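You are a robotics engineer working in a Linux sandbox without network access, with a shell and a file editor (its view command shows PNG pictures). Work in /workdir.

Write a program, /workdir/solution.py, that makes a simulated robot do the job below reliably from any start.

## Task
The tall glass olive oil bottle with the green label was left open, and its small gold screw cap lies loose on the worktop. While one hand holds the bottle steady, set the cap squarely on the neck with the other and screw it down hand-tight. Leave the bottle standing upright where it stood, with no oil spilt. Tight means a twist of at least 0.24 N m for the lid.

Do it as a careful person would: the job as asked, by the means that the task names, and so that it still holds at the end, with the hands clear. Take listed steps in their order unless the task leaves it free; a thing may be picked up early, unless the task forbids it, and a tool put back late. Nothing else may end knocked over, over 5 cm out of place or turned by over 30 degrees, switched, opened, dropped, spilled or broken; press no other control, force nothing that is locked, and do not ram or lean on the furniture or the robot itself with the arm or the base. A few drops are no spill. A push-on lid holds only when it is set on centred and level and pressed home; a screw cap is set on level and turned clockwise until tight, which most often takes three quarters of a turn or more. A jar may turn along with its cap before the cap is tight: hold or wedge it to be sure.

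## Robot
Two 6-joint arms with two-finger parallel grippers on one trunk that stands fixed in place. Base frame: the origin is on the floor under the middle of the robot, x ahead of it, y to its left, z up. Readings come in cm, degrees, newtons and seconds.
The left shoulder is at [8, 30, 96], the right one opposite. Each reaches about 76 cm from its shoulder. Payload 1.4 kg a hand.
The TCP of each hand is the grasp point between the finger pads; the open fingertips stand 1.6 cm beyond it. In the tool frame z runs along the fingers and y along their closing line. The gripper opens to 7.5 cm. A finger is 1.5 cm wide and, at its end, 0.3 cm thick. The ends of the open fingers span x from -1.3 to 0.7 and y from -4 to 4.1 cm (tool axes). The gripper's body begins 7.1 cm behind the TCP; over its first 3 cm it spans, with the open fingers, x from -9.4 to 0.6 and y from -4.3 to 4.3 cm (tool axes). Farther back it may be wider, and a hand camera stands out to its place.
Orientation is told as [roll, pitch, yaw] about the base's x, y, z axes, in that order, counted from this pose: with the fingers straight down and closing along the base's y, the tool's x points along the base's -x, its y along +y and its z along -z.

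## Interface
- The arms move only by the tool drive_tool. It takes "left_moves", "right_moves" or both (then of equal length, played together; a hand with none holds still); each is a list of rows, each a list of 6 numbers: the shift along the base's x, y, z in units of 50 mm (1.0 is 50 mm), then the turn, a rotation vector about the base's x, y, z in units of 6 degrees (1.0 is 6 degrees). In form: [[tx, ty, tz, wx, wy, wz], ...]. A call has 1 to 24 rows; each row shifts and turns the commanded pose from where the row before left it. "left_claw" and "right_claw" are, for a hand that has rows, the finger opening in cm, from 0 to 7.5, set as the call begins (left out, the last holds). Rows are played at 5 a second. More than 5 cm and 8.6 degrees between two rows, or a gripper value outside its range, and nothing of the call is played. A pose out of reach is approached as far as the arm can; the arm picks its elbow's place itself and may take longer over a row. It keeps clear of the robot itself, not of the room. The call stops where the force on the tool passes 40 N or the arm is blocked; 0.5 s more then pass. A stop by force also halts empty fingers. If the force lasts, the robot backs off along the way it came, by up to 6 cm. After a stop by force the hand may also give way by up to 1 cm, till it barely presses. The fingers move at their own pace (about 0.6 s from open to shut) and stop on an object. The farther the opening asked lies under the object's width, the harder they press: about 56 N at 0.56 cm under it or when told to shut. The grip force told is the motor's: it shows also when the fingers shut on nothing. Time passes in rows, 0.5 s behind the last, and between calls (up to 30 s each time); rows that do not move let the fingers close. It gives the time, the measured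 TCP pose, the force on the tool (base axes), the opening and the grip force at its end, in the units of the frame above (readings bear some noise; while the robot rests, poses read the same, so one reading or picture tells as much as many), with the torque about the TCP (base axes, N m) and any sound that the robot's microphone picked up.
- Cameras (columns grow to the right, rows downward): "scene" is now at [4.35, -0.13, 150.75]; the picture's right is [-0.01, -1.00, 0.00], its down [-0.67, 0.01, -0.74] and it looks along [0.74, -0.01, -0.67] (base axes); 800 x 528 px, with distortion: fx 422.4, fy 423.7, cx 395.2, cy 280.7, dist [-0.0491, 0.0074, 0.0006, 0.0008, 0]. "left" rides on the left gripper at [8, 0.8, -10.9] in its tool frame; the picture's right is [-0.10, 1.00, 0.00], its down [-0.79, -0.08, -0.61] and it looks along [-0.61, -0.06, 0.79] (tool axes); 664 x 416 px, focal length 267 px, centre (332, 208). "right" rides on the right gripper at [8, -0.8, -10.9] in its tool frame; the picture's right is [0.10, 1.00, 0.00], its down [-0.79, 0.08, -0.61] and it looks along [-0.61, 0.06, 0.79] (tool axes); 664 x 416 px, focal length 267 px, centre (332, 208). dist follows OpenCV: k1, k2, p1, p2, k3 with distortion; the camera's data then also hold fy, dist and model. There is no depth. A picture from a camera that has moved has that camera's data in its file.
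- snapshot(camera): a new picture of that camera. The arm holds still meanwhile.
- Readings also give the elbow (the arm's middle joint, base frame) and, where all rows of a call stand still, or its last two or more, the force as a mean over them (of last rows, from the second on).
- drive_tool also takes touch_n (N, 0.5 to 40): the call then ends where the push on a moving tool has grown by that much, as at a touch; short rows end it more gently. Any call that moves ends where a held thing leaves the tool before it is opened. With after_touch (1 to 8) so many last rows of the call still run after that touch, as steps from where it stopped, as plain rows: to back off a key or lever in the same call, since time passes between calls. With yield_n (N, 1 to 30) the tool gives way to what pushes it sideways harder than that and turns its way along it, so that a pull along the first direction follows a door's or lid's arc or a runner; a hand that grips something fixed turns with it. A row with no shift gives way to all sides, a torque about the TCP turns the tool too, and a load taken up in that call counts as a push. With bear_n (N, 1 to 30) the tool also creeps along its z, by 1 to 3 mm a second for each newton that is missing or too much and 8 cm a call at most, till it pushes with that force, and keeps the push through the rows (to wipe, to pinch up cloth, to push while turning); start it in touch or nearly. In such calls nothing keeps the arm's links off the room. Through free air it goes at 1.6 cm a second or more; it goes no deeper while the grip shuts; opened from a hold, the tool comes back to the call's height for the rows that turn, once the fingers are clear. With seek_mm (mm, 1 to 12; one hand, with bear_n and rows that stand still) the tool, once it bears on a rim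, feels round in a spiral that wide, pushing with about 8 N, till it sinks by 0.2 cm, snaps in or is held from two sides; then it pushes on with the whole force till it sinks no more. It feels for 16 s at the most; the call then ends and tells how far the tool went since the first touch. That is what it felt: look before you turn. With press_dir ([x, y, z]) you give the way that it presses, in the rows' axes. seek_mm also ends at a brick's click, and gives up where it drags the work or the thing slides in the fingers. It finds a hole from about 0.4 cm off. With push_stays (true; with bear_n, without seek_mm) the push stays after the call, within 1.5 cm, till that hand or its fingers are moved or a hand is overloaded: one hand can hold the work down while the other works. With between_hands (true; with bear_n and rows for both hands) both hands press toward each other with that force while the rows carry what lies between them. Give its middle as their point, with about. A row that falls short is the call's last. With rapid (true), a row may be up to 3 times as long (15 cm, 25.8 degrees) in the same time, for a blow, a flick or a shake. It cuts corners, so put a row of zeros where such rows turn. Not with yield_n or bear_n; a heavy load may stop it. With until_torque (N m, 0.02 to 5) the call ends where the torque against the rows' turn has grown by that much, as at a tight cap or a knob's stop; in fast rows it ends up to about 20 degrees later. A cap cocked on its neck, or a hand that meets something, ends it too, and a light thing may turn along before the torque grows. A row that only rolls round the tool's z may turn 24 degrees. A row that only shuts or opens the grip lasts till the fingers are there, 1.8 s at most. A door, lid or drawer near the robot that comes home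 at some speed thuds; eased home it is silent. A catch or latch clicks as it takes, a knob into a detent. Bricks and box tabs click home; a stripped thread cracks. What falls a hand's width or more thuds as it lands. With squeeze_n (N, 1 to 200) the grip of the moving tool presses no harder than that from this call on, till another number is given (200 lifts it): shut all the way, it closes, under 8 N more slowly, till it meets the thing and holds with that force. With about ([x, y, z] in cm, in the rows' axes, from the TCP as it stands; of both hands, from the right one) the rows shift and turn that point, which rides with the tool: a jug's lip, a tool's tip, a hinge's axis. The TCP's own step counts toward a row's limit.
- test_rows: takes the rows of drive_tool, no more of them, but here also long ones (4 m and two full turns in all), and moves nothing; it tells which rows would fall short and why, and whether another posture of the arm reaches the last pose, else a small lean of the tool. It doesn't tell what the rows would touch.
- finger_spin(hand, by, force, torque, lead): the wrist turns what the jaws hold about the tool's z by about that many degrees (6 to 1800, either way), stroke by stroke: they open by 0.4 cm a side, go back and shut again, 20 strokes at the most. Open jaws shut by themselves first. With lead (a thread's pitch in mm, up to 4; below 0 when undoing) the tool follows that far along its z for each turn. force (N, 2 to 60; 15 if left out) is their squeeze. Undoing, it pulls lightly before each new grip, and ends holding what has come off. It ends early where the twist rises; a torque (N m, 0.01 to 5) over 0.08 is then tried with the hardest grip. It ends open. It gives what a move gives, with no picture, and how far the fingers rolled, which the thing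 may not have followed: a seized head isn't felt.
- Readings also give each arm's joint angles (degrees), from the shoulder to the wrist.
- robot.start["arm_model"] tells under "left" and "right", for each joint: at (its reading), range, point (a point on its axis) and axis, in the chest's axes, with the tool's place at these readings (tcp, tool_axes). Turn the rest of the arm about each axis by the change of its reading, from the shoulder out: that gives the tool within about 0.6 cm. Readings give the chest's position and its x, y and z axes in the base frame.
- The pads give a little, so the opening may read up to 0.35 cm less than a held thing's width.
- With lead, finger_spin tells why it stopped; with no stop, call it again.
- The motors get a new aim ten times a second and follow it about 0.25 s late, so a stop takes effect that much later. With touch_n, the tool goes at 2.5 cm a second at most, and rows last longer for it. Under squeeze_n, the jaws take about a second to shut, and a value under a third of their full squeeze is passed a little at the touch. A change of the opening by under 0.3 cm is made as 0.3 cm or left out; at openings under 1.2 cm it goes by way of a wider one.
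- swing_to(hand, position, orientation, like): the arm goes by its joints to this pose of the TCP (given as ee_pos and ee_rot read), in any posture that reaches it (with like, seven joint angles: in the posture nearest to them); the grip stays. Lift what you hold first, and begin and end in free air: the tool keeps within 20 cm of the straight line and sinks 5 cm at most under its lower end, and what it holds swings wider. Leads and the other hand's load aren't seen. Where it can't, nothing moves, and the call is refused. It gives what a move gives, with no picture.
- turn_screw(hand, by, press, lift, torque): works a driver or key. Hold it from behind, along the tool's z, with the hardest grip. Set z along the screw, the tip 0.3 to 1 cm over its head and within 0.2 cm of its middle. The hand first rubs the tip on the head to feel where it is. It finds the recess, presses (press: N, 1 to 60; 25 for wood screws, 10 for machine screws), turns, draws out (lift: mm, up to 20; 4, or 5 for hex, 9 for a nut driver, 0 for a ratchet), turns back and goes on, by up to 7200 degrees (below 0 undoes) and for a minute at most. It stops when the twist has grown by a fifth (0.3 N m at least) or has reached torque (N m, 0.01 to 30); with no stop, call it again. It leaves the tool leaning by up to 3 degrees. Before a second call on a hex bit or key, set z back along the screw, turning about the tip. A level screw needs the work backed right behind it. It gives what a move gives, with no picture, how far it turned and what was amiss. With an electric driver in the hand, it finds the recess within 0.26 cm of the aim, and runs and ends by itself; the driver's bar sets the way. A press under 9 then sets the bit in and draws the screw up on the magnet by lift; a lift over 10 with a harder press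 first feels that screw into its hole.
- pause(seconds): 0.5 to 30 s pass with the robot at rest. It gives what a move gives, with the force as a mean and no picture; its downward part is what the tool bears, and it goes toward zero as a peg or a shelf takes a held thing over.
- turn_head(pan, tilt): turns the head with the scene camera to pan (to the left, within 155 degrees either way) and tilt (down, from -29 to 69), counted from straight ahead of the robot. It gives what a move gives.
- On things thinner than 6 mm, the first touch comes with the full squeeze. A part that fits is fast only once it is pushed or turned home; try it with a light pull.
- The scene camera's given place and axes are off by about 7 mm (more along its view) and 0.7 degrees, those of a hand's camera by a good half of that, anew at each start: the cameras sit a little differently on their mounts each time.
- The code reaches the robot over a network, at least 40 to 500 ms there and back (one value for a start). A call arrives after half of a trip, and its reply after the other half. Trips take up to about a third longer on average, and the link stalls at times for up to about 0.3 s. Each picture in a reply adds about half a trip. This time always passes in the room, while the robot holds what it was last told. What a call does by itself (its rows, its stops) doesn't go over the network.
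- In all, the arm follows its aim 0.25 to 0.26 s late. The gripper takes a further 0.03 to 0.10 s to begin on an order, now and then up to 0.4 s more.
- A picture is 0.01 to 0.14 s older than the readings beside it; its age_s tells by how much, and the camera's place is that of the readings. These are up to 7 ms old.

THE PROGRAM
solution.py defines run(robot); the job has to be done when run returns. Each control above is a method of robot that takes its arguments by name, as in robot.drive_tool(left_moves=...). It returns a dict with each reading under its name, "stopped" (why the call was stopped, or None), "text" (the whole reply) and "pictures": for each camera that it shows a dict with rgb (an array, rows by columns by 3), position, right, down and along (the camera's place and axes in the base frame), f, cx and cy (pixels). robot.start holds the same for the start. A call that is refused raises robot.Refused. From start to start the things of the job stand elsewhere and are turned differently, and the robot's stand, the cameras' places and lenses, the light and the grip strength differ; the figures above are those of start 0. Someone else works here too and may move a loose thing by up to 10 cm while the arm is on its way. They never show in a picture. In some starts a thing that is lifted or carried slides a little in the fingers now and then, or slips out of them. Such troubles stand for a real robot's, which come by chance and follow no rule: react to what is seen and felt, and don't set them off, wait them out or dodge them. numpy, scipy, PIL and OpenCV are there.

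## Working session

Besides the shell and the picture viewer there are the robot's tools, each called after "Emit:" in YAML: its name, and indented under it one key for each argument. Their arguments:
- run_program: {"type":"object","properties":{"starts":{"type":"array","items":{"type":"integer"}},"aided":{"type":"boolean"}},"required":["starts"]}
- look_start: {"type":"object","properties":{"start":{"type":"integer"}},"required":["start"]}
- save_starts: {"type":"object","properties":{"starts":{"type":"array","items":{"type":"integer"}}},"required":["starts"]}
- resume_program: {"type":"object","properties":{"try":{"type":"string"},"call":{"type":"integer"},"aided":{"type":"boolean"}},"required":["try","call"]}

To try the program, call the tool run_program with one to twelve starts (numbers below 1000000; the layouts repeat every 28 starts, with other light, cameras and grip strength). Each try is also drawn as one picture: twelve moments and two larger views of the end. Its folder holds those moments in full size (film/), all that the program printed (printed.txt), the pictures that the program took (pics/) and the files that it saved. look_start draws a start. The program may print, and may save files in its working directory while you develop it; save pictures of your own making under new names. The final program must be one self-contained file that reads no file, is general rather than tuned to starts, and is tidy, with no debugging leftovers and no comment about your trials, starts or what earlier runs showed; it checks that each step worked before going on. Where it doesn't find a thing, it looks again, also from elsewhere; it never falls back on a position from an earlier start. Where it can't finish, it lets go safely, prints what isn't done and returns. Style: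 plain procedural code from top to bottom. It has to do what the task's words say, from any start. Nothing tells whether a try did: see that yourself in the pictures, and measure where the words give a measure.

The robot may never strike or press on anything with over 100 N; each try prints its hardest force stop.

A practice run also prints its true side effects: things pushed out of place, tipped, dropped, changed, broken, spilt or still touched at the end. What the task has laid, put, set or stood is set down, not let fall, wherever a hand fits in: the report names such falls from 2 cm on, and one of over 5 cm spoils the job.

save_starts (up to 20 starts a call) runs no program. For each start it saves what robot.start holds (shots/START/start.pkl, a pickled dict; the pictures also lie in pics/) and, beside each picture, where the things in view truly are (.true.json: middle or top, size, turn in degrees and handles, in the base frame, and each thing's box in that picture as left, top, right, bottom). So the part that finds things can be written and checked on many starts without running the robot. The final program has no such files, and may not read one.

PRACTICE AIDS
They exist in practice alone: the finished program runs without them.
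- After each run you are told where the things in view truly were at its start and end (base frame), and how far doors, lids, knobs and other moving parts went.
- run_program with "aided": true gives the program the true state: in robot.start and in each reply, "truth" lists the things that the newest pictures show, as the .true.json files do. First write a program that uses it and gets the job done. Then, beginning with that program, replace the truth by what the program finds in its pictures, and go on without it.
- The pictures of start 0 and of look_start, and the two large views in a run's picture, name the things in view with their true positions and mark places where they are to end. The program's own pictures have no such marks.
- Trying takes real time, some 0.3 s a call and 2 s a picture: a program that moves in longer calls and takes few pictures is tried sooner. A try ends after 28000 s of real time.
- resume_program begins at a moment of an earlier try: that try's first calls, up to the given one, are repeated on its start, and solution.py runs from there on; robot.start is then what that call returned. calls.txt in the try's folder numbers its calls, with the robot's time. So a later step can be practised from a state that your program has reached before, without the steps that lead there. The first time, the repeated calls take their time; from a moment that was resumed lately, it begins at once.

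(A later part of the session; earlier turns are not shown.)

```bash
cd /workdir; cat dev/src/c_motion.py; cat dev/src/a_model.py
```

```text
# ---------------------------------------------------------------- room to move

def hand_balls(pose, opening):
    """Balls that cover a hand: their middles and radii. The first two are the fingertips."""
    half = opening / 2
    balls = np.array([[-0.3, -half, 0.6, 1.0], [-0.3, half, 0.6, 1.0],
                      [-1.5, -half - 0.3, -3.5, 1.8], [-1.5, half + 0.3, -3.5, 1.8],
                      [-4.4, -1.5, -10.0, 5.0], [-4.4, 1.5, -10.0, 5.0], [-6.0, 0.0, -17.0, 5.5],
                      [4.5, 0.0, -11.5, 1.3], [8.5, 0.0, -11.5, 1.9]])
    return pose[0] + balls[:, :3] @ pose[1].T, balls[:, 3]


def bottle_room(job, pose, opening=OPEN):
    middles, radii = hand_balls(pose, opening)
    height = middles[:, 2] - known(job, "worktop")
    aside = np.linalg.norm(middles[:, :2] - known(job, "bottle")[:2], axis=1)
    body = np.hypot(np.maximum(aside - 4.2, 0), np.maximum(height - 22, 0))
    neck = np.hypot(np.maximum(aside - 1.5, 0), np.maximum(height - BOTTLE_HEIGHT, 0))
    return (np.minimum(body, neck) - radii).min()


def worktop_room(job, pose, first_ball=0):
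    middles, radii = hand_balls(pose, OPEN)
    before = job["edge"] - middles @ heading(known(job, "room yaw")[0])
    above = middles[:, 2] - known(job, "worktop")
    outside = np.where((before > 0) & (above > 0), np.hypot(before, above), np.maximum(before, above))
    return (outside - radii)[first_ball:].min()


def hands_room(pose, other_pose):
    (middles, radii), (others, other_radii) = hand_balls(pose, OPEN), hand_balls(other_pose, OPEN)
    return (np.linalg.norm(middles[:, None] - others, axis=2) - radii[:, None] - other_radii).min()


def room(job, side, pose):
    return min(bottle_room(job, pose), worktop_room(job, pose), hands_room(pose, tool_pose(job, OTHER[side])))


def outward(job, side, point):
    """The yaw from the shoulder to a point."""
    return yaw_of(point - chain(job[side], job[side]["joints"])[2][0])


def reaches(job, side, *poses):
    return all(solve(job, side, pose)[1] < 0.05 for pose in poses)


# ---------------------------------------------------------------- moving

def eased(count):
    """Shares of a way that start and end gently, so that the soft arm does not swing."""
    return (1 - np.cos(np.pi * np.arange(1, count + 1) / count)) / 2


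def pose_error(pose, goal):
    return np.linalg.norm(goal[0] - pose[0]), np.linalg.norm(turn_vector(goal[1] @ pose[1].T))


def way_length(start, end):
    """The length of a way, with two degrees counted as a centimetre."""
    distance, angle = pose_error(start, end)
    return max(distance, angle / 2)


def line(start, end):
    """Poses on the straight way from one pose to another."""
    shift, swing = end[0] - start[0], turn_vector(end[1] @ start[1].T)
    shares = np.linspace(0, 1, int(way_length(start, end) / 1.5) + 3)[1:]
    return [(start[0] + shift * share, turn(swing * share) @ start[1]) for share in shares]


def joint_path(job, side, pose, step):
    """Joint readings on the straight way to a pose, about step apart and closer where a joint would race."""
    goals = [job[side]["joints"]]
    for waypoint in line(tool_pose(job, side), pose):
        goals.append(solve(job, side, waypoint, goals[-1])[0])
    poses = [chain(job[side], goal)[:2] for goal in goals]
    lengths = np.maximum([way_length(*pair) for pair in zip(poses, poses[1:])],
                         np.abs(np.diff(goals, axis=0)).max(axis=1) / 2.5)
    marks = np.r_[0, np.cumsum(lengths + 1e-6)]
    stops = marks[-1] * eased(int(marks[-1] / step) + 5)
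    return np.array([np.interp(stops, marks, joint) for joint in np.transpose(goals)]).T


def drive(job, side, aims, **options):
    """Send an arm's motors through these aims. Returns why it was stopped, or None."""
    arm, rows = job[side], []
    position, axes = chain(arm, arm["aim"])[:2]
    for aim in aims:
        next_position, next_axes = chain(arm, aim)[:2]
        row = np.r_[(next_position - position) / 5, turn_vector(next_axes @ axes.T) / 6]
        parts = int(max(np.linalg.norm(row[:3]) / 0.9, np.linalg.norm(row[3:]) / 1.35)) + 1
        rows += [(row / parts).tolist()] * parts
        position, axes = next_position, next_axes
    for first in range(0, len(rows), 24):
        reply = job["robot"].drive_tool(**{side + "_moves": rows[first:first + 24]}, **options)
        note_reply(job, reply)
        stopped = reply["stopped"] or next((key for key in reply if "as far as" in key), None)
        if stopped:
            arm["aim"] = arm["motors"]
            return stopped
    arm["aim"] = aims[-1]
    return None


def lags(arm):
    return np.any(np.abs(arm["aim"] - arm["joints"]) > 3 * FRICTION + 0.3)


def go(job, side, pose, step=2.5, touching=False):
    """Lead the tool straight to a true pose, with each motor aimed ahead by its friction."""
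    arm = job[side]
    last, aims = arm["joints"], []
    lead = np.clip(arm["aim"] - arm["joints"], -FRICTION, FRICTION)
    for goal in joint_path(job, side, pose, step):
        last, lead = goal, np.clip(lead + 5 * (goal - last), -FRICTION, FRICTION)
        aims.append(goal + lead)
    stopped = drive(job, side, aims + aims[-1:] * (3 if touching else 1))
    if stopped and not touching and "left the tool" not in stopped:
        raise Trouble(f"the {side} arm was stopped on its way: {stopped}")
    # In free air, a lag that lasts means that the robot has cut the way short.
    if not touching and lags(arm):
        drive(job, side, [arm["aim"]] * 10)
        if lags(arm):
            arm["aim"] = arm["joints"] + lead


def settle(job, side, pose, tolerance=0.15):
    """Nudge the motors till the tool rests at the pose. Returns how far it stays off."""
    arm = job[side]
    for attempt in range(7):
        miss, askew = pose_error(tool_pose(job, side), pose)
        if attempt == 6 or miss < tolerance and askew < 1.5:
            return miss
        # Shoulder and elbow stick and jump, so they are left alone where the other joints will do.
        for free in ([1, 0, 0, 1, 1, 1], [1, 0, 1, 1, 1, 1], [1, 1, 1, 1, 1, 1]):
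            goal = solve(job, side, pose, free=np.array(free), turn_weight=0.05)[0]
            miss, askew = pose_error(tool_pose(job, side, goal), pose)
            if miss < 0.7 * tolerance and askew < 1.2:
                break
        error = goal - arm["joints"]
        way, lag = np.sign(error), arm["aim"] - arm["joints"]
        aim = arm["joints"] + error + way * np.clip(way * lag, 0.8 * FRICTION, 2.5 * FRICTION)
        aim = np.where(np.abs(error) > 0.1 * FRICTION, aim, arm["aim"])
        drive(job, side, [arm["aim"] + (aim - arm["aim"]) * share for share in [*eased(8), 1]])


def travel(job, side, pose):
    """Go to a pose in free air: straight if there is room, else drawn back and raised on the way."""
    start = tool_pose(job, side)
    needed = min(3.0, room(job, side, start) - 0.1, room(job, side, pose) - 0.1)
    back_start, back_end = (heading(outward(job, side, end[0])) for end in (start, pose))
    routes = [[pose]]
    for back, rise in ((0, 5), (6, 5), (12, 5), (18, 8)):
        leave = start[0] - back * back_start + rise * UP, start[1]
        arrive = pose[0] - back * back_end + rise * UP, pose[1]
        routes += [[leave, pose], [arrive, pose], [leave, arrive, pose]]
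    best, best_room = None, -np.inf
    for route in routes:
        poses = [step for a, b in zip([start] + route, route) for step in line(a, b)]
        least = min(room(job, side, step) for step in poses)
        if least > best_room and reaches(job, side, *route[:-1]):
            best, best_room = route, least
            if least >= needed:
                break
    if best_room < min(needed, 1.0) - 0.5:
        raise Trouble(f"the {side} hand has no free way")
    for waypoint in best:
        go(job, side, waypoint)


def grip(job, side, opening, squeeze=None):
    """Set the fingers, let them get there and return the opening that they reached."""
    options = {side + "_claw": opening} if squeeze is None else {side + "_claw": opening, "squeeze_n": squeeze}
    drive(job, side, [job[side]["aim"]] * (6 if squeeze else 3), **options)
    return job["reply"][side + "_grip_width"]

"""Set the loose screw cap on the olive oil bottle and screw it hand-tight.

The neck is too high for a hand from above, so the cap is taken from the side
with a level hand and turned in strokes about its own axis while the other hand
holds the bottle. The arms' readings are a few degrees off, so a Kalman filter
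learns the arms' errors and the places of the things from every picture.

Lengths are in cm, angles in degrees, forces in N and torques in N m.
"""
import itertools

import cv2
import numpy as np
from scipy.spatial.transform import Rotation

UP = np.array([0.0, 0.0, 1.0])
OTHER = {"left": "right", "right": "left"}

# The things. Heights count from the worktop.
WORKTOP_HEIGHT, NEAREST_EDGE = 91.0, 42.0
BOTTLE_HALF_WIDTH, BOTTLE_HEIGHT, NECK_RADIUS = 3.1, 28.8, 1.31
LABEL_HALF_WIDTH, LABEL_HALF_HEIGHT, LABEL_MIDDLE = 2.545, 6.775, 10.0
LABEL_BAND = (3.12, 5.85)
CAP_RADIUS, CAP_HEIGHT = 1.525, 2.0
SEAT, RIM = -0.3, 1.0   # from the mouth to the middle of a cap that sits on the thread, or stands on the rim

# The arms.
JOINTS = [0, 1, 3, 4, 5, 6]
LEAST_ELBOW = 27.0
BACKLASH = np.array([0.14, 0.0, 0.0, 0.0, 0.05, 0.0])
FRICTION = np.array([0.2, 0.7, 0.6, 0.5, 0.3, 0.25]) + BACKLASH
LINK_WEIGHTS = np.array([12.8, 9.8, 5.9, 8.8])
OPEN = 7.5
FINGER = np.array([[-3.62, 3.84, -2.11], [-1.68, 3.7, 0.03], [-0.43, 3.7, 1.43], [0.61, 3.69, 1.43],
                   [0.7, 3.94, 1.43], [0.7, 4.42, -1.25], [0.7, 5.51, -3.88]])

# The work.
SPOT_DEPTH, HOLD_HEIGHT, HOVER = 4.5, 3.0, 2.1
CARRY_SQUEEZE, TURN_SQUEEZE, HOLD_SQUEEZE = 25, 34, 45
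SNUG_TWIST, TIGHT_TWIST = 0.22, 0.34

# What the filter estimates, each with its first guess and spread.
ARM_UNKNOWNS = {
    "offset": ([0.0] * 6, [0.4, 0.8, 0.8, 3.5, 1.5, 3.0]),
    "sag": ([0.03, 0.06, 0.3], [0.04, 0.08, 0.3]),
    "play": ([0.0] * 6, [0.08, 0.1, 0.15, 0.3, 0.25, 0.25]),
    "base shift": ([0.0] * 3, [0.2] * 3),
    "camera turn": ([0.0] * 3, [0.3] * 3),
    "camera shift": ([0.0] * 3, [0.4, 0.25, 0.45]),
}
UNKNOWNS = {f"{side} {name}": guess for side in OTHER for name, guess in ARM_UNKNOWNS.items()}
UNKNOWNS.update({
    "room yaw": ([0.0], [3.0]),
    "worktop": ([WORKTOP_HEIGHT], [0.5]),
    "bottle": ([0.0] * 3, [100.0, 100.0, 45.0]),
    "lean": ([0.0] * 3, [0.05] * 3),
    "cap": ([0.0] * 2, [100.0] * 2),
    "held cap": ([0.0] * 3, [0.3, 0.1, 0.3]),
})
ENDS = np.cumsum([len(guess) for guess, _ in UNKNOWNS.values()])
PART = {name: slice(end - len(UNKNOWNS[name][0]), end) for name, end in zip(UNKNOWNS, ENDS)}


class Trouble(Exception):
    """The job cannot go on."""


# ---------------------------------------------------------------- geometry

def turn(vector):
    return cv2.Rodrigues(np.radians(np.asarray(vector, float)))[0]


def turn_vector(matrix):
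    return Rotation.from_matrix(matrix).as_rotvec(degrees=True)


def unit(vectors):
    return vectors / np.linalg.norm(vectors, axis=-1, keepdims=True)


def heading(yaw):
    return turn(UP * yaw)[:, 0]


def yaw_of(vector):
    return np.degrees(np.arctan2(vector[1], vector[0]))


def hand_axes(yaw, tilt):
    """Tool axes with the fingers pointing along yaw, tilt below level, closing level."""
    return turn(UP * yaw) @ turn([0, tilt - 90, 0]) @ np.diag([-1.0, 1.0, -1.0])


def slopes(function, values, step=1e-3):
    """Value and Jacobian of a function."""
    value = function(values)
    changed = [function(values + step * row) for row in np.eye(len(values))]
    return value, (np.array(changed) - value).T / step


# ---------------------------------------------------------------- arm model

def chain(arm, joints):
    """Tool position and axes, and each joint's point and axis, of the flawless arm."""
    axes, origin = arm["chest axes"], arm["chest"]
    points, hinges = np.empty((6, 3)), np.empty((6, 3))
    for i, (point, hinge) in enumerate(zip(arm["points"], arm["hinges"])):
        points[i], hinges[i] = origin + axes @ point, axes @ hinge
        axes = axes @ turn(hinge * (joints[i] - arm["at"][i]))
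        origin = points[i] - axes @ point
    return origin + axes @ arm["tcp"], axes @ arm["tool axes"], points, hinges


def jacobian(arm, joints):
    """Tool motion (cm, degrees) for each degree of each joint."""
    position, _, points, hinges = chain(arm, joints)
    return np.vstack([np.radians(np.cross(hinges, position - points)).T, hinges.T])


def gravity_torques(arm, joints):
    _, axes, points, hinges = chain(arm, joints)
    middles = np.array([(points[1] + points[2]) / 2, (points[2] + points[3]) / 2,
                        points[4], points[5] + 2 * axes[:, 2]])
    moments = [LINK_WEIGHTS[i:] @ (middles[i:] - points[i + 1]) / 100 for i in range(3)]
    return np.sum(np.cross(moments, -UP) * hinges[1:4], axis=1)


def tool_pose(job, side, joints=None, state=None):
    """Where the tool truly is at these joint readings."""
    arm = job[side]
    joints = arm["joints"] if joints is None else joints
    state = job["state"] if state is None else state
    offset, sag = state[PART[side + " offset"]], state[PART[side + " sag"]]
    bent = joints + offset + state[PART[side + " play"]]
    bent[1:4] += sag * gravity_torques(arm, joints)
    position, axes = chain(arm, bent)[:2]
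    # At the arm's rest the position reads true in spite of the joints' errors.
    at_rest = arm["rest slope"] @ offset + arm["rest slope"][:, 1:4] @ (sag * arm["rest torques"])
    return position - at_rest + state[PART[side + " base shift"]], axes


def solve(job, side, pose, joints=None, free=np.ones(6), turn_weight=0.3):
    """Joint readings that bring the tool nearest to a true pose, and how far it stays off."""
    arm = job[side]
    joints = arm["joints"] if joints is None else joints
    weights = np.array([1, 1, 1] + [turn_weight] * 3)
    for _ in range(40):
        position, axes = tool_pose(job, side, joints)
        error = weights * np.r_[pose[0] - position, turn_vector(pose[1] @ axes.T)]
        slope = weights[:, None] * jacobian(arm, joints) * free
        for _ in range(2):
            step = np.linalg.solve(slope.T @ slope + 1e-5 * np.eye(6), slope.T @ error)
            slope = slope * np.where(step > 0, joints < arm["limits"][1], joints > arm["limits"][0])
        moved = np.clip(joints + step / max(1, np.abs(step).max() / 20), *arm["limits"])
        if np.abs(moved - joints).max() < 0.003:
            break
        joints = moved
    return joints, np.linalg.norm(error)


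def note_joints(job, side, joints, position, axes):
    """Take in rounded joint readings, refined by the tool pose that was read with them."""
    arm = job[side]
    model_position, model_axes = chain(arm, joints)[:2]
    weights = np.array([3.0, 3.0, 3.0, 1.0, 1.0, 1.0])
    slope = weights[:, None] * jacobian(arm, joints)
    error = weights * np.r_[position - model_position, turn_vector(axes @ model_axes.T)]
    joints = joints + np.linalg.solve(slope.T @ slope + 0.3 * np.eye(6), slope.T @ error)
    fade(job, side + " play", np.exp(-np.linalg.norm(joints - arm["motors"]) / 80))
    arm["motors"], arm["joints"] = joints, np.clip(arm["joints"], joints - BACKLASH, joints + BACKLASH)


def read_pose(reply, side):
    axes = Rotation.from_euler("xyz", reply[side + "_ee_rot"], degrees=True).as_matrix()
    return np.array(reply[side + "_ee_pos"], float), axes @ np.diag([-1.0, 1.0, -1.0])


def note_reply(job, reply):
    job["reply"] = reply
    for side in OTHER:
        joints = np.array(reply[side + "_joint angles"], float)[JOINTS]
        note_joints(job, side, joints, *read_pose(reply, side))


def picture_axes(picture):
    axes = np.array([picture["right"], picture["down"], picture["along"]], float).T
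    return Rotation.from_matrix(axes).as_matrix()


def new_job(robot):
    start = robot.start
    job = {"robot": robot, "reply": start, "edge": NEAREST_EDGE, "calibrated": [], "carrier": None,
           "state": np.concatenate([guess for guess, _ in UNKNOWNS.values()]),
           "covariance": np.diag(np.concatenate([spread for _, spread in UNKNOWNS.values()]) ** 2)}
    for side in OTHER:
        model = start["arm_model"][side]
        at = np.array(model["at"], float)[JOINTS]
        limits = np.array(model["range"], float)[JOINTS].T + [[2.0], [-2.0]]
        limits[0, 2] = LEAST_ELBOW
        arm = {"at": at, "limits": limits, "motors": at, "joints": at, "aim": at,
               "points": np.array(model["point"], float)[JOINTS],
               "hinges": unit(np.array(model["axis"], float)[JOINTS]),
               "tcp": np.array(model["tcp"], float),
               "tool axes": Rotation.from_matrix(np.array(model["tool_axes"]).T).as_matrix(),
               "chest": np.array(start["chest position"], float),
               "chest axes": np.array(start["chest axes"], float).T}
        arm["rest slope"], arm["rest torques"] = jacobian(arm, at)[:3], gravity_torques(arm, at)
        position, axes = chain(arm, at)[:2]
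        picture = start["pictures"][side]
        arm["camera place"] = axes.T @ (picture["position"] - position)
        arm["camera axes"] = axes.T @ picture_axes(picture)
        job[side] = arm
    return job


# ---------------------------------------------------------------- Kalman filter

def known(job, name):
    return job["state"][PART[name]].copy()


def fade(job, name, keep):
    """Let a part of the state drift back toward its first guess."""
    part = PART[name]
    job["state"][part] *= keep
    job["covariance"][part, :] *= keep
    job["covariance"][:, part] *= keep
    job["covariance"][part, part] += np.diag(np.square(UNKNOWNS[name][1])) * (1 - keep ** 2)


def forget(job, name, guess):
    """Start a part of the state afresh."""
    fade(job, name, 0.0)
    job["state"][PART[name]] = guess


def loosen(job, name, spread, guess=None):
    """Allow for a part of the state having changed."""
    part = PART[name]
    job["covariance"][part, part] += np.diag(np.square(spread))
    if guess is not None:
        job["state"][part] = guess


def observe(job, misfit, noise, most_surprise=5.0):
    """Update the state so that misfit(state) nears zero, unless that is too unlikely."""
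    prior, covariance = job["state"], job["covariance"]
    state = prior
    for _ in range(2):
        value, slope = slopes(misfit, state)
        gain = np.linalg.solve(slope @ covariance @ slope.T + noise, slope @ covariance).T
        state = prior - gain @ (value + slope @ (prior - state))
    if (state - prior) @ np.linalg.solve(covariance, state - prior) > most_surprise ** 2:
        return False
    rest = np.eye(len(state)) - gain @ slope
    job["state"], job["covariance"] = state, rest @ covariance @ rest.T + gain @ noise @ gain.T
    return True


def has_moved(job, thing, place):
    return np.linalg.norm(known(job, thing)[:2] - place[:2]) > 2.5


def label_place(state):
    """The bottle's axis at the height of the label's middle, and the bottle's yaw."""
    x, y, yaw = state[PART["bottle"]]
    return np.array([x, y, state[PART["worktop"]][0] + LABEL_MIDDLE, yaw])


def mouth_place(state):
    x, y, _ = state[PART["bottle"]]
    return np.array([x, y, state[PART["worktop"]][0] + BOTTLE_HEIGHT]) + state[PART["lean"]]


def cap_place(state):
    return np.r_[state[PART["cap"]], state[PART["worktop"]] + CAP_HEIGHT / 2]


def held_cap_place(job, side, state):
    position, axes = tool_pose(job, side, state=state)
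    return position + axes @ state[PART["held cap"]]
```

```bash
cd /workdir; cat dev/src/b_vision.py; cat dev/x.py; cat dev/summ.sh dev/lg.sh
```

```text
# ---------------------------------------------------------------- cameras

def camera_pose(job, view, state=None):
    """Where a view's camera is: in the base frame, or in the tool frame for a view without joints."""
    if view["name"] == "scene":
        return view["pose"]
    side = view["name"]
    state = job["state"] if state is None else state
    position, axes = (np.zeros(3), np.eye(3)) if view["joints"] is None else tool_pose(job, side, view["joints"], state)
    place = job[side]["camera place"] + state[PART[side + " camera shift"]]
    return (position + axes @ place,
            axes @ turn(state[PART[side + " camera turn"]]) @ job[side]["camera axes"])


def project(view, camera, points):
    """Pixels of points; what lies behind or far beside the camera lands outside the picture."""
    local = (points - camera[0]) @ camera[1]
    x, y = np.moveaxis(np.clip(local[..., :2] / np.maximum(local[..., 2:], 1e-3), -1.6, 1.6), -1, 0)
    k1, k2, p1, p2, k3 = view["distortion"]
    square = x * x + y * y
    scale = 1 + square * (k1 + square * (k2 + square * k3))
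    bent = np.stack([x * scale + 2 * p1 * x * y + p2 * (square + 2 * x * x),
                     y * scale + 2 * p2 * x * y + p1 * (square + 2 * y * y)], axis=-1)
    return bent * np.diag(view["lens"])[:2] + view["lens"][:2, 2]


def rays(view, pixels):
    """Unit rays through pixels, in the camera's axes."""
    flat = cv2.undistortPoints(np.array(pixels, float).reshape(-1, 1, 2), view["lens"], view["distortion"])
    return unit(np.c_[flat[:, 0], np.ones(len(flat))])


def sample(image, pixels):
    """Image values at a table of pixels, NaN outside the picture."""
    return np.concatenate([
        cv2.remap(image, pixels[first:first + 30000].astype(np.float32), None, cv2.INTER_LINEAR,
                  borderMode=cv2.BORDER_CONSTANT, borderValue=np.nan)
        for first in range(0, len(pixels), 30000)])


def without_glints(colour):
    return cv2.morphologyEx(colour, cv2.MORPH_CLOSE, np.ones((3, 9), np.uint8))


def new_view(name, picture):
    red, green, blue = np.moveaxis(
        np.log(cv2.GaussianBlur(picture["rgb"].astype(np.float32), (0, 0), 0.7) + 8), -1, 0)
    return {"name": name, "rgb": picture["rgb"],
            "lens": np.array([[picture["f"], 0, picture["cx"]],
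                              [0, picture.get("fy", picture["f"]), picture["cy"]], [0, 0, 1.0]]),
            "distortion": np.array(picture.get("dist", np.zeros(5)), float),
            "dark": -(red + green + blue) / 3,
            "green": np.minimum(green - red, 2 * (green - blue) + 0.2),
            "gold": without_glints(
                green - blue - 2 * np.maximum(red - green - 0.45, 0) - 2 * np.maximum(green - red, 0)),
            "warm": np.minimum((red + green) / 2 - blue, 0.7),
            "glass": without_glints(green - (red + blue) / 2)}


def hide_hand(job, view):
    """Blank out the part of a hand camera's picture that the hand itself fills."""
    side = view["name"]
    half = job["reply"][side + "_grip_width"] / 2
    finger = np.array([[0.7, half - 0.3, 2.1], [0.7, half + 0.7, 2.1], [0.7, half + 2.3, -6.6], [-4, half - 0.3, -6.6]])
    body = np.array([[0.7, -6, -6.2], [0.7, 6, -6.2], [0.7, 4, -11], [0.7, -4, -11]])
    position, axes = tool_pose(job, side)
    for corners in (finger, finger * [1, -1, 1], body):
        pixels = project(view, camera_pose(job, view), position + corners @ axes.T).astype(np.int32)
        cv2.fillConvexPoly(view["green"], pixels, np.nan)


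def room_axes(view, guess):
    """The camera's axes in the room's frame, from the room's upright and level edges.

    Returns the axes and their covariance, or None where the picture has too few edges.
    """
    lines = cv2.createLineSegmentDetector().detect(cv2.cvtColor(view["rgb"], cv2.COLOR_RGB2GRAY))[0]
    if lines is None:
        return None
    lines = lines.reshape(-1, 4).astype(float)
    lengths = np.linalg.norm(lines[:, 2:] - lines[:, :2], axis=1)
    keep = (lengths > 14) & np.isfinite(sample(view["green"], (lines[:, None, :2] + lines[:, None, 2:]) / 2))[:, 0]
    if keep.sum() < 8:
        return None
    lines, lengths = lines[keep], lengths[keep]
    normals = unit(np.cross(rays(view, lines[:, :2]), rays(view, lines[:, 2:])))
    steps = np.arange(-9, 9.1, 1.5)
    grid = np.array(np.meshgrid(steps, steps, steps)).reshape(3, -1).T
    tried = Rotation.from_rotvec(grid, degrees=True).as_matrix() @ guess
    axes = tried[(np.exp(-(np.abs(tried @ normals.T).min(axis=1) / 0.02) ** 2) @ lengths).argmax()]
    for width in (0.03, 0.02, 0.015, 0.01, 0.01, 0.007, 0.007, 0.007):
        turned = normals @ axes.T
        nearest = np.eye(3)[np.abs(turned).argmin(axis=1)]
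        error, slope = np.sum(turned * nearest, axis=1), np.radians(np.cross(turned, nearest))
        spread = np.hypot(width, 0.3 / lengths)
        weighted = slope.T * lengths / 40 / spread ** 2 / (1 + (error / spread) ** 2) ** 2
        covariance = np.linalg.inv(weighted @ slope + 0.03 * np.eye(3))
        axes = turn(-covariance @ weighted @ error) @ axes
    return axes, covariance


def take_in(job, name, picture):
    """Make a view of a picture and learn from it how its camera is turned."""
    view = new_view(name, picture)
    position, axes = np.array(picture["position"], float), picture_axes(picture)
    if name == "scene":
        view["pose"] = position, axes
    else:
        arm = job[name]
        tool_axes = axes @ arm["camera axes"].T
        note_joints(job, name, arm["motors"], position - tool_axes @ arm["camera place"], tool_axes)
        view["joints"] = arm["joints"]
        if name not in job["calibrated"] and job["reply"][name + "_grip_width"] > OPEN - 0.1:
            sight_fingers(job, view)
        hide_hand(job, view)
        if position[2] < WORKTOP_HEIGHT + 12 and axes[2, 2] < 0.3 and position[0] > job["edge"] - 12:
            return view     # the worktop fills the picture, and its grain is no guide

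    def axes_in_room(state):
        return turn(-UP * state[PART["room yaw"]]) @ camera_pose(job, view, state)[1]

    seen = room_axes(view, axes_in_room(job["state"]))
    if seen is not None:
        noise = seen[1] + np.eye(3) * (0.6 if name == "scene" else 0.12) ** 2
        view["levelled"] = observe(job, lambda state: turn_vector(axes_in_room(state) @ seen[0].T), noise)
        if name == "scene" and view["levelled"]:
            view["pose"] = position, turn(UP * known(job, "room yaw")) @ seen[0]
    return view


def look(job, name):
    return take_in(job, name, job["robot"].snapshot(camera=name)["pictures"][name])


# ---------------------------------------------------------------- outlines
# An outline is a row of points on a thing's rim as seen from the eye, with the
# rim's direction at each point and a point inside.

def label_outline(place, eye):
    """The label's green field, which a white band crosses near its top."""
    facing = heading(place[3])
    middle, across = place[:3] - BOTTLE_HALF_WIDTH * facing, np.cross(UP, facing)
    rim = [(sign * LABEL_HALF_WIDTH * across + height * UP, UP, sign * across)
           for sign in (-1, 1) for height in np.linspace(0.5 - LABEL_HALF_HEIGHT, LABEL_BAND[0] - 0.3, 14)]
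    for height, sign in zip((-LABEL_HALF_HEIGHT, *LABEL_BAND, LABEL_HALF_HEIGHT), (-1, 1, -1, 1)):
        rim += [(share * LABEL_HALF_WIDTH * across + height * UP, across, sign * UP)
                for share in np.linspace(-0.7, 0.7, 8)]
    points, directions, outward = np.moveaxis(np.array(rim), 1, 0)
    return middle + points, directions, middle + points - outward


def fingers_outline(place, eye):
    """The two open fingers, in the tool frame."""
    points, directions = [], []
    for corners in (FINGER, FINGER * [1, -1, 1]):
        for first, second, count in zip(corners, corners[1:], (5, 5, 4, 2, 6, 6)):
            points += [first + (second - first) * share for share in (np.arange(count) + 0.5) / count]
            directions += [unit(second - first)] * count
    points = np.array(points)
    inside = np.c_[np.full(len(points), 0.6), np.sign(points[:, 1]) * 3.9, points[:, 2] - 0.6]
    return place + points, np.array(directions), place + inside


def round_outline(middle, axis, eye, flanks, ends):
    """Outline of a round thing; flanks and ends are (height, radius), ends below and above the middle."""
    height_of_eye = (eye - middle) @ axis
    toward = eye - middle - height_of_eye * axis
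    distance = np.linalg.norm(toward)
    toward, across = toward / distance, np.cross(axis, toward) / distance
    points, directions = [], []
    for height, radius in flanks:
        near = radius / distance
        for sign in (-1, 1):
            points.append(height * axis + radius * (near * toward + sign * np.sqrt(1 - near ** 2) * across))
            directions.append(axis)
    for height, radius in ends:
        front = 1 if (height_of_eye - height) * height < 0 else -1
        for angle in np.radians(np.linspace(-60, 60, 11)):
            points.append(height * axis + radius * (front * np.cos(angle) * toward + np.sin(angle) * across))
            directions.append(np.cos(angle) * across - front * np.sin(angle) * toward)
    return middle + points, np.array(directions), middle


def cap_outline(place, eye):
    flanks = [(height, CAP_RADIUS) for height in np.linspace(-0.8, 0.7, 7)]
    return round_outline(place, UP, eye, flanks, [(-CAP_HEIGHT / 2, CAP_RADIUS), (0.93, CAP_RADIUS + 0.03)])


def held_cap_outline(place, eye, with_skirt):
    """The cap from below, in the tool frame; the place ends with the hand's tilt at which the cap is level."""
    flanks = [(height, CAP_RADIUS) for height in np.linspace(-1.25, 0.7, 7)]
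    ends = [(0.85, CAP_RADIUS), (-1.45, CAP_RADIUS)]
    return round_outline(place[:3], UP @ hand_axes(0, place[3]), eye, flanks, ends if with_skirt else ends[:1])


def neck_outline(place, eye):
    """The plain glass under the neck's collar."""
    flanks = [(height, NECK_RADIUS) for height in np.linspace(-1.1, 1.1, 14)]
    return round_outline(place - 3.7 * UP, UP, eye, flanks, [])


def outline_pixels(view, camera, outline, place):
    """Pixels of an outline and its outward normals in the picture."""
    points, directions, inside = outline(place, camera[0])
    pixels = project(view, camera, points)
    normals = unit(project(view, camera, points + 0.01 * directions) - pixels + 1e-12)[:, ::-1] * [1, -1]
    outward = np.sum(normals * (pixels - project(view, camera, inside)), axis=1) > 0
    return pixels, np.where(outward[:, None], normals, -normals)


def search(job, view, colour, outline, places, margin):
    """The best of many places for a thing that has more of a colour than what lies round it."""
    camera = camera_pose(job, view)
    middle = places.mean(axis=0)
    points, _, inside = outline(middle, camera[0])
    rims, outward = points + (places - middle)[:, None, :3], unit(points - inside)
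    within, beyond = [sample(view[colour], project(view, camera, rims + step * outward)) for step in (-margin, margin)]
    contrast = np.nan_to_num(np.clip(within - beyond, -0.4, 0.4))
    score = contrast.mean(axis=1) - 0.5 * contrast.std(axis=1)
    return places[score.argmax()]


def profiles(image, pixels, normals, offsets):
    """Image values across an outline, smoothed along it."""
    along = normals[:, ::-1] * [1, -1]
    return sum(sample(image, (pixels + shift * along)[:, None] + offsets[:, None] * normals[:, None])
               for shift in (-1, 0, 1)) / 3


def half_way(view, pixels, normals):
    """How far outward of the pixels the colour is half way between inside and outside."""
    offsets = np.linspace(-2.5, 2.5, 21)
    colours = profiles(view["rgb"].astype(np.float32), pixels, normals, offsets)
    change = np.diff(colours, axis=1)
    rise = np.nan_to_num(np.sum(change * change.sum(axis=1, keepdims=True), axis=2))
    peak = np.maximum(rise - 0.4 * rise.max(axis=1, keepdims=True), 0)
    return peak @ (offsets[1:] - 0.125) / (peak.sum(axis=1) + 1e-9)


def trace(job, view, colour, outline, place, spread, least_step, reaches=(8, 5, 3, 2, 2)):
    """Fit an outline to where a colour ends. Returns the place and the edge points that agree."""
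    camera, guess = camera_pose(job, view), np.array(place, float)
    for reach in reaches:
        pixels, normals = outline_pixels(view, camera, outline, place)
        offsets = np.arange(-reach - 1.5, reach + 1.6, 0.25)
        values = profiles(view[colour], pixels, normals, offsets)
        visible = np.isfinite(values).all(axis=1)
        steps, offsets = np.nan_to_num(values[:, :-12] - values[:, 12:]), offsets[6:-6]
        best = (steps * (1 - 0.3 * (offsets / reach) ** 2)).argmax(axis=1)
        strong = visible & (steps[np.arange(len(best)), best] > least_step)
        edges = pixels + offsets[best, None] * normals
        edges = edges + half_way(view, edges, normals)[:, None] * normals

        def misfit(place):
            return np.sum((project(view, camera, outline(place, camera[0])[0]) - edges) * normals, axis=1)

        error, slope = slopes(misfit, place)
        change, prior = np.zeros(len(place)), np.diag(1 / np.square(spread))
        for width in (reach, reach / 2, reach / 3, reach / 3):
            weighted = slope.T * strong / (1 + ((error + slope @ change) / width) ** 2) ** 2
            change = -np.linalg.solve(weighted @ slope + prior, weighted @ error + prior @ (place - guess))
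        place = place + change
    good = strong & (np.abs(error + slope @ change) < 1.2)
    return {"place": place, "edges": edges, "normals": normals, "good": good,
            "share": good.sum() / max(visible.sum(), 0.6 * len(good))}


def best_trace(job, view, colour, outline, expected, found, *options):
    """Trace from where a thing is expected, or from where it was found if that fits clearly better."""
    first, second = (trace(job, view, colour, outline, place, *options) for place in (expected, found))
    return second if second["share"] > first["share"] + 0.07 else first


def learn(job, view, outline, traced, place_in, swelling=0.3):
    """Hand a traced outline to the filter; place_in(state) is where the state puts the thing.

    Swelling is by how many pixels the whole outline may look too wide or too narrow.
    """
    good = traced["good"]
    edges, normals = traced["edges"][good], traced["normals"][good]

    def misfit(state):
        camera = camera_pose(job, view, state)
        points = outline(place_in(state), camera[0])[0][good]
        return np.sum((project(view, camera, points) - edges) * normals, axis=1)

    if view["name"] == "scene":
        return observe(job, lambda state: (place_in(state) - traced["place"])[:2], np.eye(2) * 2.0 ** 2)
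    return observe(job, misfit, np.eye(len(edges)) + 0.5 ** 2 * normals @ normals.T + swelling ** 2)


def grid_round(middle, *steps):
    return middle + np.array(np.meshgrid(*steps)).reshape(len(steps), -1).T


def sight_fingers(job, view):
    """Learn where a camera sits on its hand from the open, black fingers."""
    view = dict(view, joints=None)
    traced = trace(job, view, "dark", fingers_outline, np.zeros(3), [0.5] * 3, 0.12, (16, 10, 6, 3, 2, 2))
    if traced["share"] > 0.78 and learn(job, view, fingers_outline, traced, lambda state: np.zeros(3)):
        job["calibrated"].append(view["name"])


def trace_label(job, view, middle=None, reach=12.0):
    last = label_place(job["state"])
    place = np.r_[last[:2] if middle is None else middle, last[2:]]
    for span, step in ((reach, 1.0), (1.2, 0.3)):
        steps = np.arange(-span, span + 0.01, step)
        places = grid_round(place, steps, steps, np.arange(-2, 3) * step, [0])
        place = search(job, view, "green", label_outline, places, 0.3 + step / 2)
    # The label's lower part can pass for a whole label farther off, so nearer fits are tried and preferred.
    eye = camera_pose(job, view)[0]
    nearer = np.r_[eye - place[:3] + LABEL_HALF_HEIGHT * UP, 0]
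    traces = [trace(job, view, "green", label_outline, guess, [3, 3, 3, 30], 0.1)
              for guess in (last, place, place + 0.07 * nearer, place + 0.25 * nearer)]
    return max(traces, key=lambda traced: traced["good"].sum() / np.linalg.norm(traced["place"][:3] - eye))


def bottle_seen_elsewhere(job, view):
    in_place = trace(job, view, "green", label_outline, label_place(job["state"]), [0.5, 0.5, 0.5, 3], 0.1)
    anywhere = trace_label(job, view)
    return in_place["share"] < 0.5 and anywhere["share"] > 0.75 and has_moved(job, "bottle", anywhere["place"])


def sight_bottle(job, view, middle=None, reach=12.0):
    """Find the bottle by its green label within reach of a point, or of where it was."""
    traced = trace_label(job, view, middle, reach)
    if traced["share"] < 0.6:
        return False
    if middle is None and learn(job, view, label_outline, traced, label_place):
        return True
    if traced["share"] < 0.75 and view["name"] != "scene":
        return False
    loosen(job, "bottle", [10, 10, 20], traced["place"][[0, 1, 3]])
    return learn(job, view, label_outline, traced, label_place)


def sight_cap(job, view, middle=None, reach=12.0):
    """Find the gold cap on the worktop within reach of a point, or of where it was."""
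    last = cap_place(job["state"])
    place = np.r_[last[:2] if middle is None else middle, last[2]]
    for span, step in ((reach, 0.5), (0.6, 0.15)):
        steps = np.arange(-span, span + 0.01, step)
        places = grid_round(place, steps, steps, np.arange(-2, 3) * step)
        places = places[np.linalg.norm(places[:, :2] - known(job, "bottle")[:2], axis=1) > 4.5]
        if len(places) == 0:
            return False
        place = search(job, view, "gold", cap_outline, places, 0.25 + step / 2)
    radius = view["lens"][0, 0] * CAP_RADIUS / np.linalg.norm(place - camera_pose(job, view)[0])
    traced = best_trace(job, view, "gold", cap_outline, last, place, [1, 1, 1], 0.1, (max(radius // 4, 4), 4, 3, 2, 2))
    if traced["share"] < 0.65:
        return False
    if middle is None and learn(job, view, cap_outline, traced, cap_place):
        return True
    if traced["share"] < 0.75:
        return False
    loosen(job, "cap", [10, 10], traced["place"][:2])
    return learn(job, view, cap_outline, traced, cap_place)


def sight_held_cap(job, view):
    """Learn how the cap sits between the fingers. Over the neck, its skirt is hidden."""
    middle = held_cap_place(job, view["name"], job["state"])
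    in_the_clear = np.linalg.norm((middle - mouth_place(job["state"]))[:2]) > 4
    view, last = dict(view, joints=None), np.r_[known(job, "held cap"), job["level tilt"]]

    def outline(place, eye):
        return held_cap_outline(place, eye, in_the_clear)

    def place_in(state):
        return np.r_[state[PART["held cap"]], traced["place"][3]]

    steps = np.arange(-1.8, 1.81, 0.15)
    place = search(job, view, "warm", outline, grid_round(last, steps, [0], steps, [0]), 0.2)
    traced = best_trace(job, view, "warm", outline, last, place, [0.5, 0.1, 0.5, 4], 0.12, (6, 4, 3, 2, 2))
    if traced["share"] < 0.6:
        return False
    if in_the_clear and abs(traced["place"][3] - last[3]) > 6:
        job["level tilt"] = traced["place"][3]
    loosen(job, "held cap", [0.05, 0.02, 0.05])
    if learn(job, view, outline, traced, place_in):
        return True
    loosen(job, "held cap", [0.8, 0.1, 0.8])
    return learn(job, view, outline, traced, place_in)


def sight_neck(job, view):
    """Learn where the neck stands across the line of sight."""
    last = mouth_place(job["state"])
    steps = np.arange(-2.0, 2.01, 0.1)
    place = search(job, view, "glass", neck_outline, grid_round(last, steps, steps, [0]), 0.15)
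    traced = best_trace(job, view, "glass", neck_outline, last, place, [0.5, 0.5, 0.01], 0.025, (4, 3, 2, 2))
    if traced["share"] < 0.55:
        return False
    if learn(job, view, neck_outline, traced, mouth_place, 2.0):
        return True
    loosen(job, "lean", [1.0, 1.0, 0.0])
    return learn(job, view, neck_outline, traced, mouth_place, 2.0)


def sight_edge(job, view):
    """How far along the room's x the worktop's lit top ends, in front of the cap; or None."""
    ahead, cap = heading(known(job, "room yaw")[0]), cap_place(job["state"])
    depths, widths = np.arange(-1.0, 30.0, 0.1), np.arange(-12.0, 12.0, 0.3)
    points = cap - CAP_HEIGHT / 2 * UP - depths[:, None, None] * ahead + widths[:, None] * np.cross(UP, ahead)
    strip = sample(view["dark"], project(view, camera_pose(job, view), points))
    drops = strip[8:] - strip[:-8]
    seen = np.isfinite(drops).sum(axis=1) > 25
    drop = np.zeros(len(drops))
    drop[seen] = np.nanmedian(drops[seen], axis=1)
    if drop.max() < 0.15:
        return None
    first = np.argmax(drop > 0.15)
    return cap @ ahead - depths[first + drop[first:first + 8].argmax() + 4]

XT={'[39.61, 30.24, 88.53, 39.63, -29.97, 88.45]': 'cock,8', '[39.77, 30.33, 88.52, 39.73, -29.91, 88.44]': 'cock,15', '[39.35, 29.96, 88.92, 39.7, -30.31, 88.44]': 'cock,-12', '[39.73, 30.29, 88.54, 39.75, -29.96, 88.47]': 'drop,1,20', '[39.68, 30.14, 88.48, 39.65, -29.98, 88.45]': 'drop,15,20', '[39.98, 30.24, 88.53, 39.71, -30.27, 88.42]': 'drop,27,20', '[39.74, 30.09, 88.57, 39.9, -30.28, 88.44]': 'drophover', '[39.68, 30.0, 88.55, 39.74, -30.27, 88.44]': 'capmove,6,-6', '[39.67, 29.99, 88.68, 39.81, -30.09, 88.47]': 'botmove,-3,8', '[39.72, 30.31, 88.57, 39.81, -30.3, 88.43]': 'botmove,5,-7', '[39.96, 30.22, 88.46, 39.85, -29.95, 88.44]': 'drop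,0.6,90', '[39.83, 29.95, 88.6, 39.71, -30.27, 88.55]': 'none'}
XS={}
def xp(job):
    S=job['robot'].start;return XT.get(str(list(S['left_ee_pos'])+list(S['right_ee_pos'])),'none').split(',')
def once(job,name):
    e=xp(job)
    if e[0]==name and name not in XS: XS[name]=1;say('INJECT',e);print('INJECT',e);return [float(x) for x in e[1:]] or [0]
def xdrop(job,side):
    grip(job,side,3.7);grip(job,side,0.0,25);say('dropped',TRUTH.get('lid'))
_go,_take,_hold,_sink,_neck,_wait=go,take_cap,hold_bottle,sink_cap,sight_neck,wait_beside_neck
def go(job,side,pose,*a,**k):
    _go(job,side,pose,*a,**k);e=xp(job)
    if e[0]=='drop' and 'drop' not in XS and job['carrier']==side and holds_cap(job,side) and job['level tilt']<float(e[2]) and tool_pose(job,side)[0][2]-job['taken at'][0][2]>float(e[1]):
        once(job,'drop');xdrop(job,side)
def take_cap(job,side,*a):
    e=once(job,'capmove')
    if e: job['state'][PART['cap']]+=e
    e=once(job,'botmove0')
    if e: job['state'][PART['bottle']][:2]+=e
    return _take(job,side,*a)
def hold_bottle(job,side):
    e=once(job,'botmove')
    if e: job['state'][PART['bottle']][:2]+=e
    return _hold(job,side)
def sink_cap(job,side):
    e=once(job,'cock')
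    if e:
        job['level tilt']+=e[0];settle(job,side,cap_pose(job,mouth_place(job['state'])+(HOVER-0.3)*UP,hand_yaw(job,side)),0.12)
    if once(job,'drophover'): xdrop(job,side)
    return _sink(job,side)
#!/bin/bash
# summ.sh PREFIX : one block per run
for d in /workdir/runs/$1*; do r=$(basename $d); echo "== $r $(tr '\n' ' ' < $d/printed.txt | cut -c1-200)"; /workdir/dev/lg.sh $r '' 130 | grep -E "REL|learn False|take_cap False|cap_sits_well False" | sed -E 's/ held .*//' | cut -c1-80 | tr '\n' ';'; echo; done
#!/bin/bash
# lg.sh run [sed range]
sed -n "${2:-1,\$}p" /workdir/runs/$1/log.txt | sed -E "s/(left|right) joints allow a turn about the tool's z of: \[[^]]*\]//; s/np.float64//g; s/ +/ /g; s/\[ /[/g; s/lag \[[^]]*\] //" | cut -c1-${3:-200}
```

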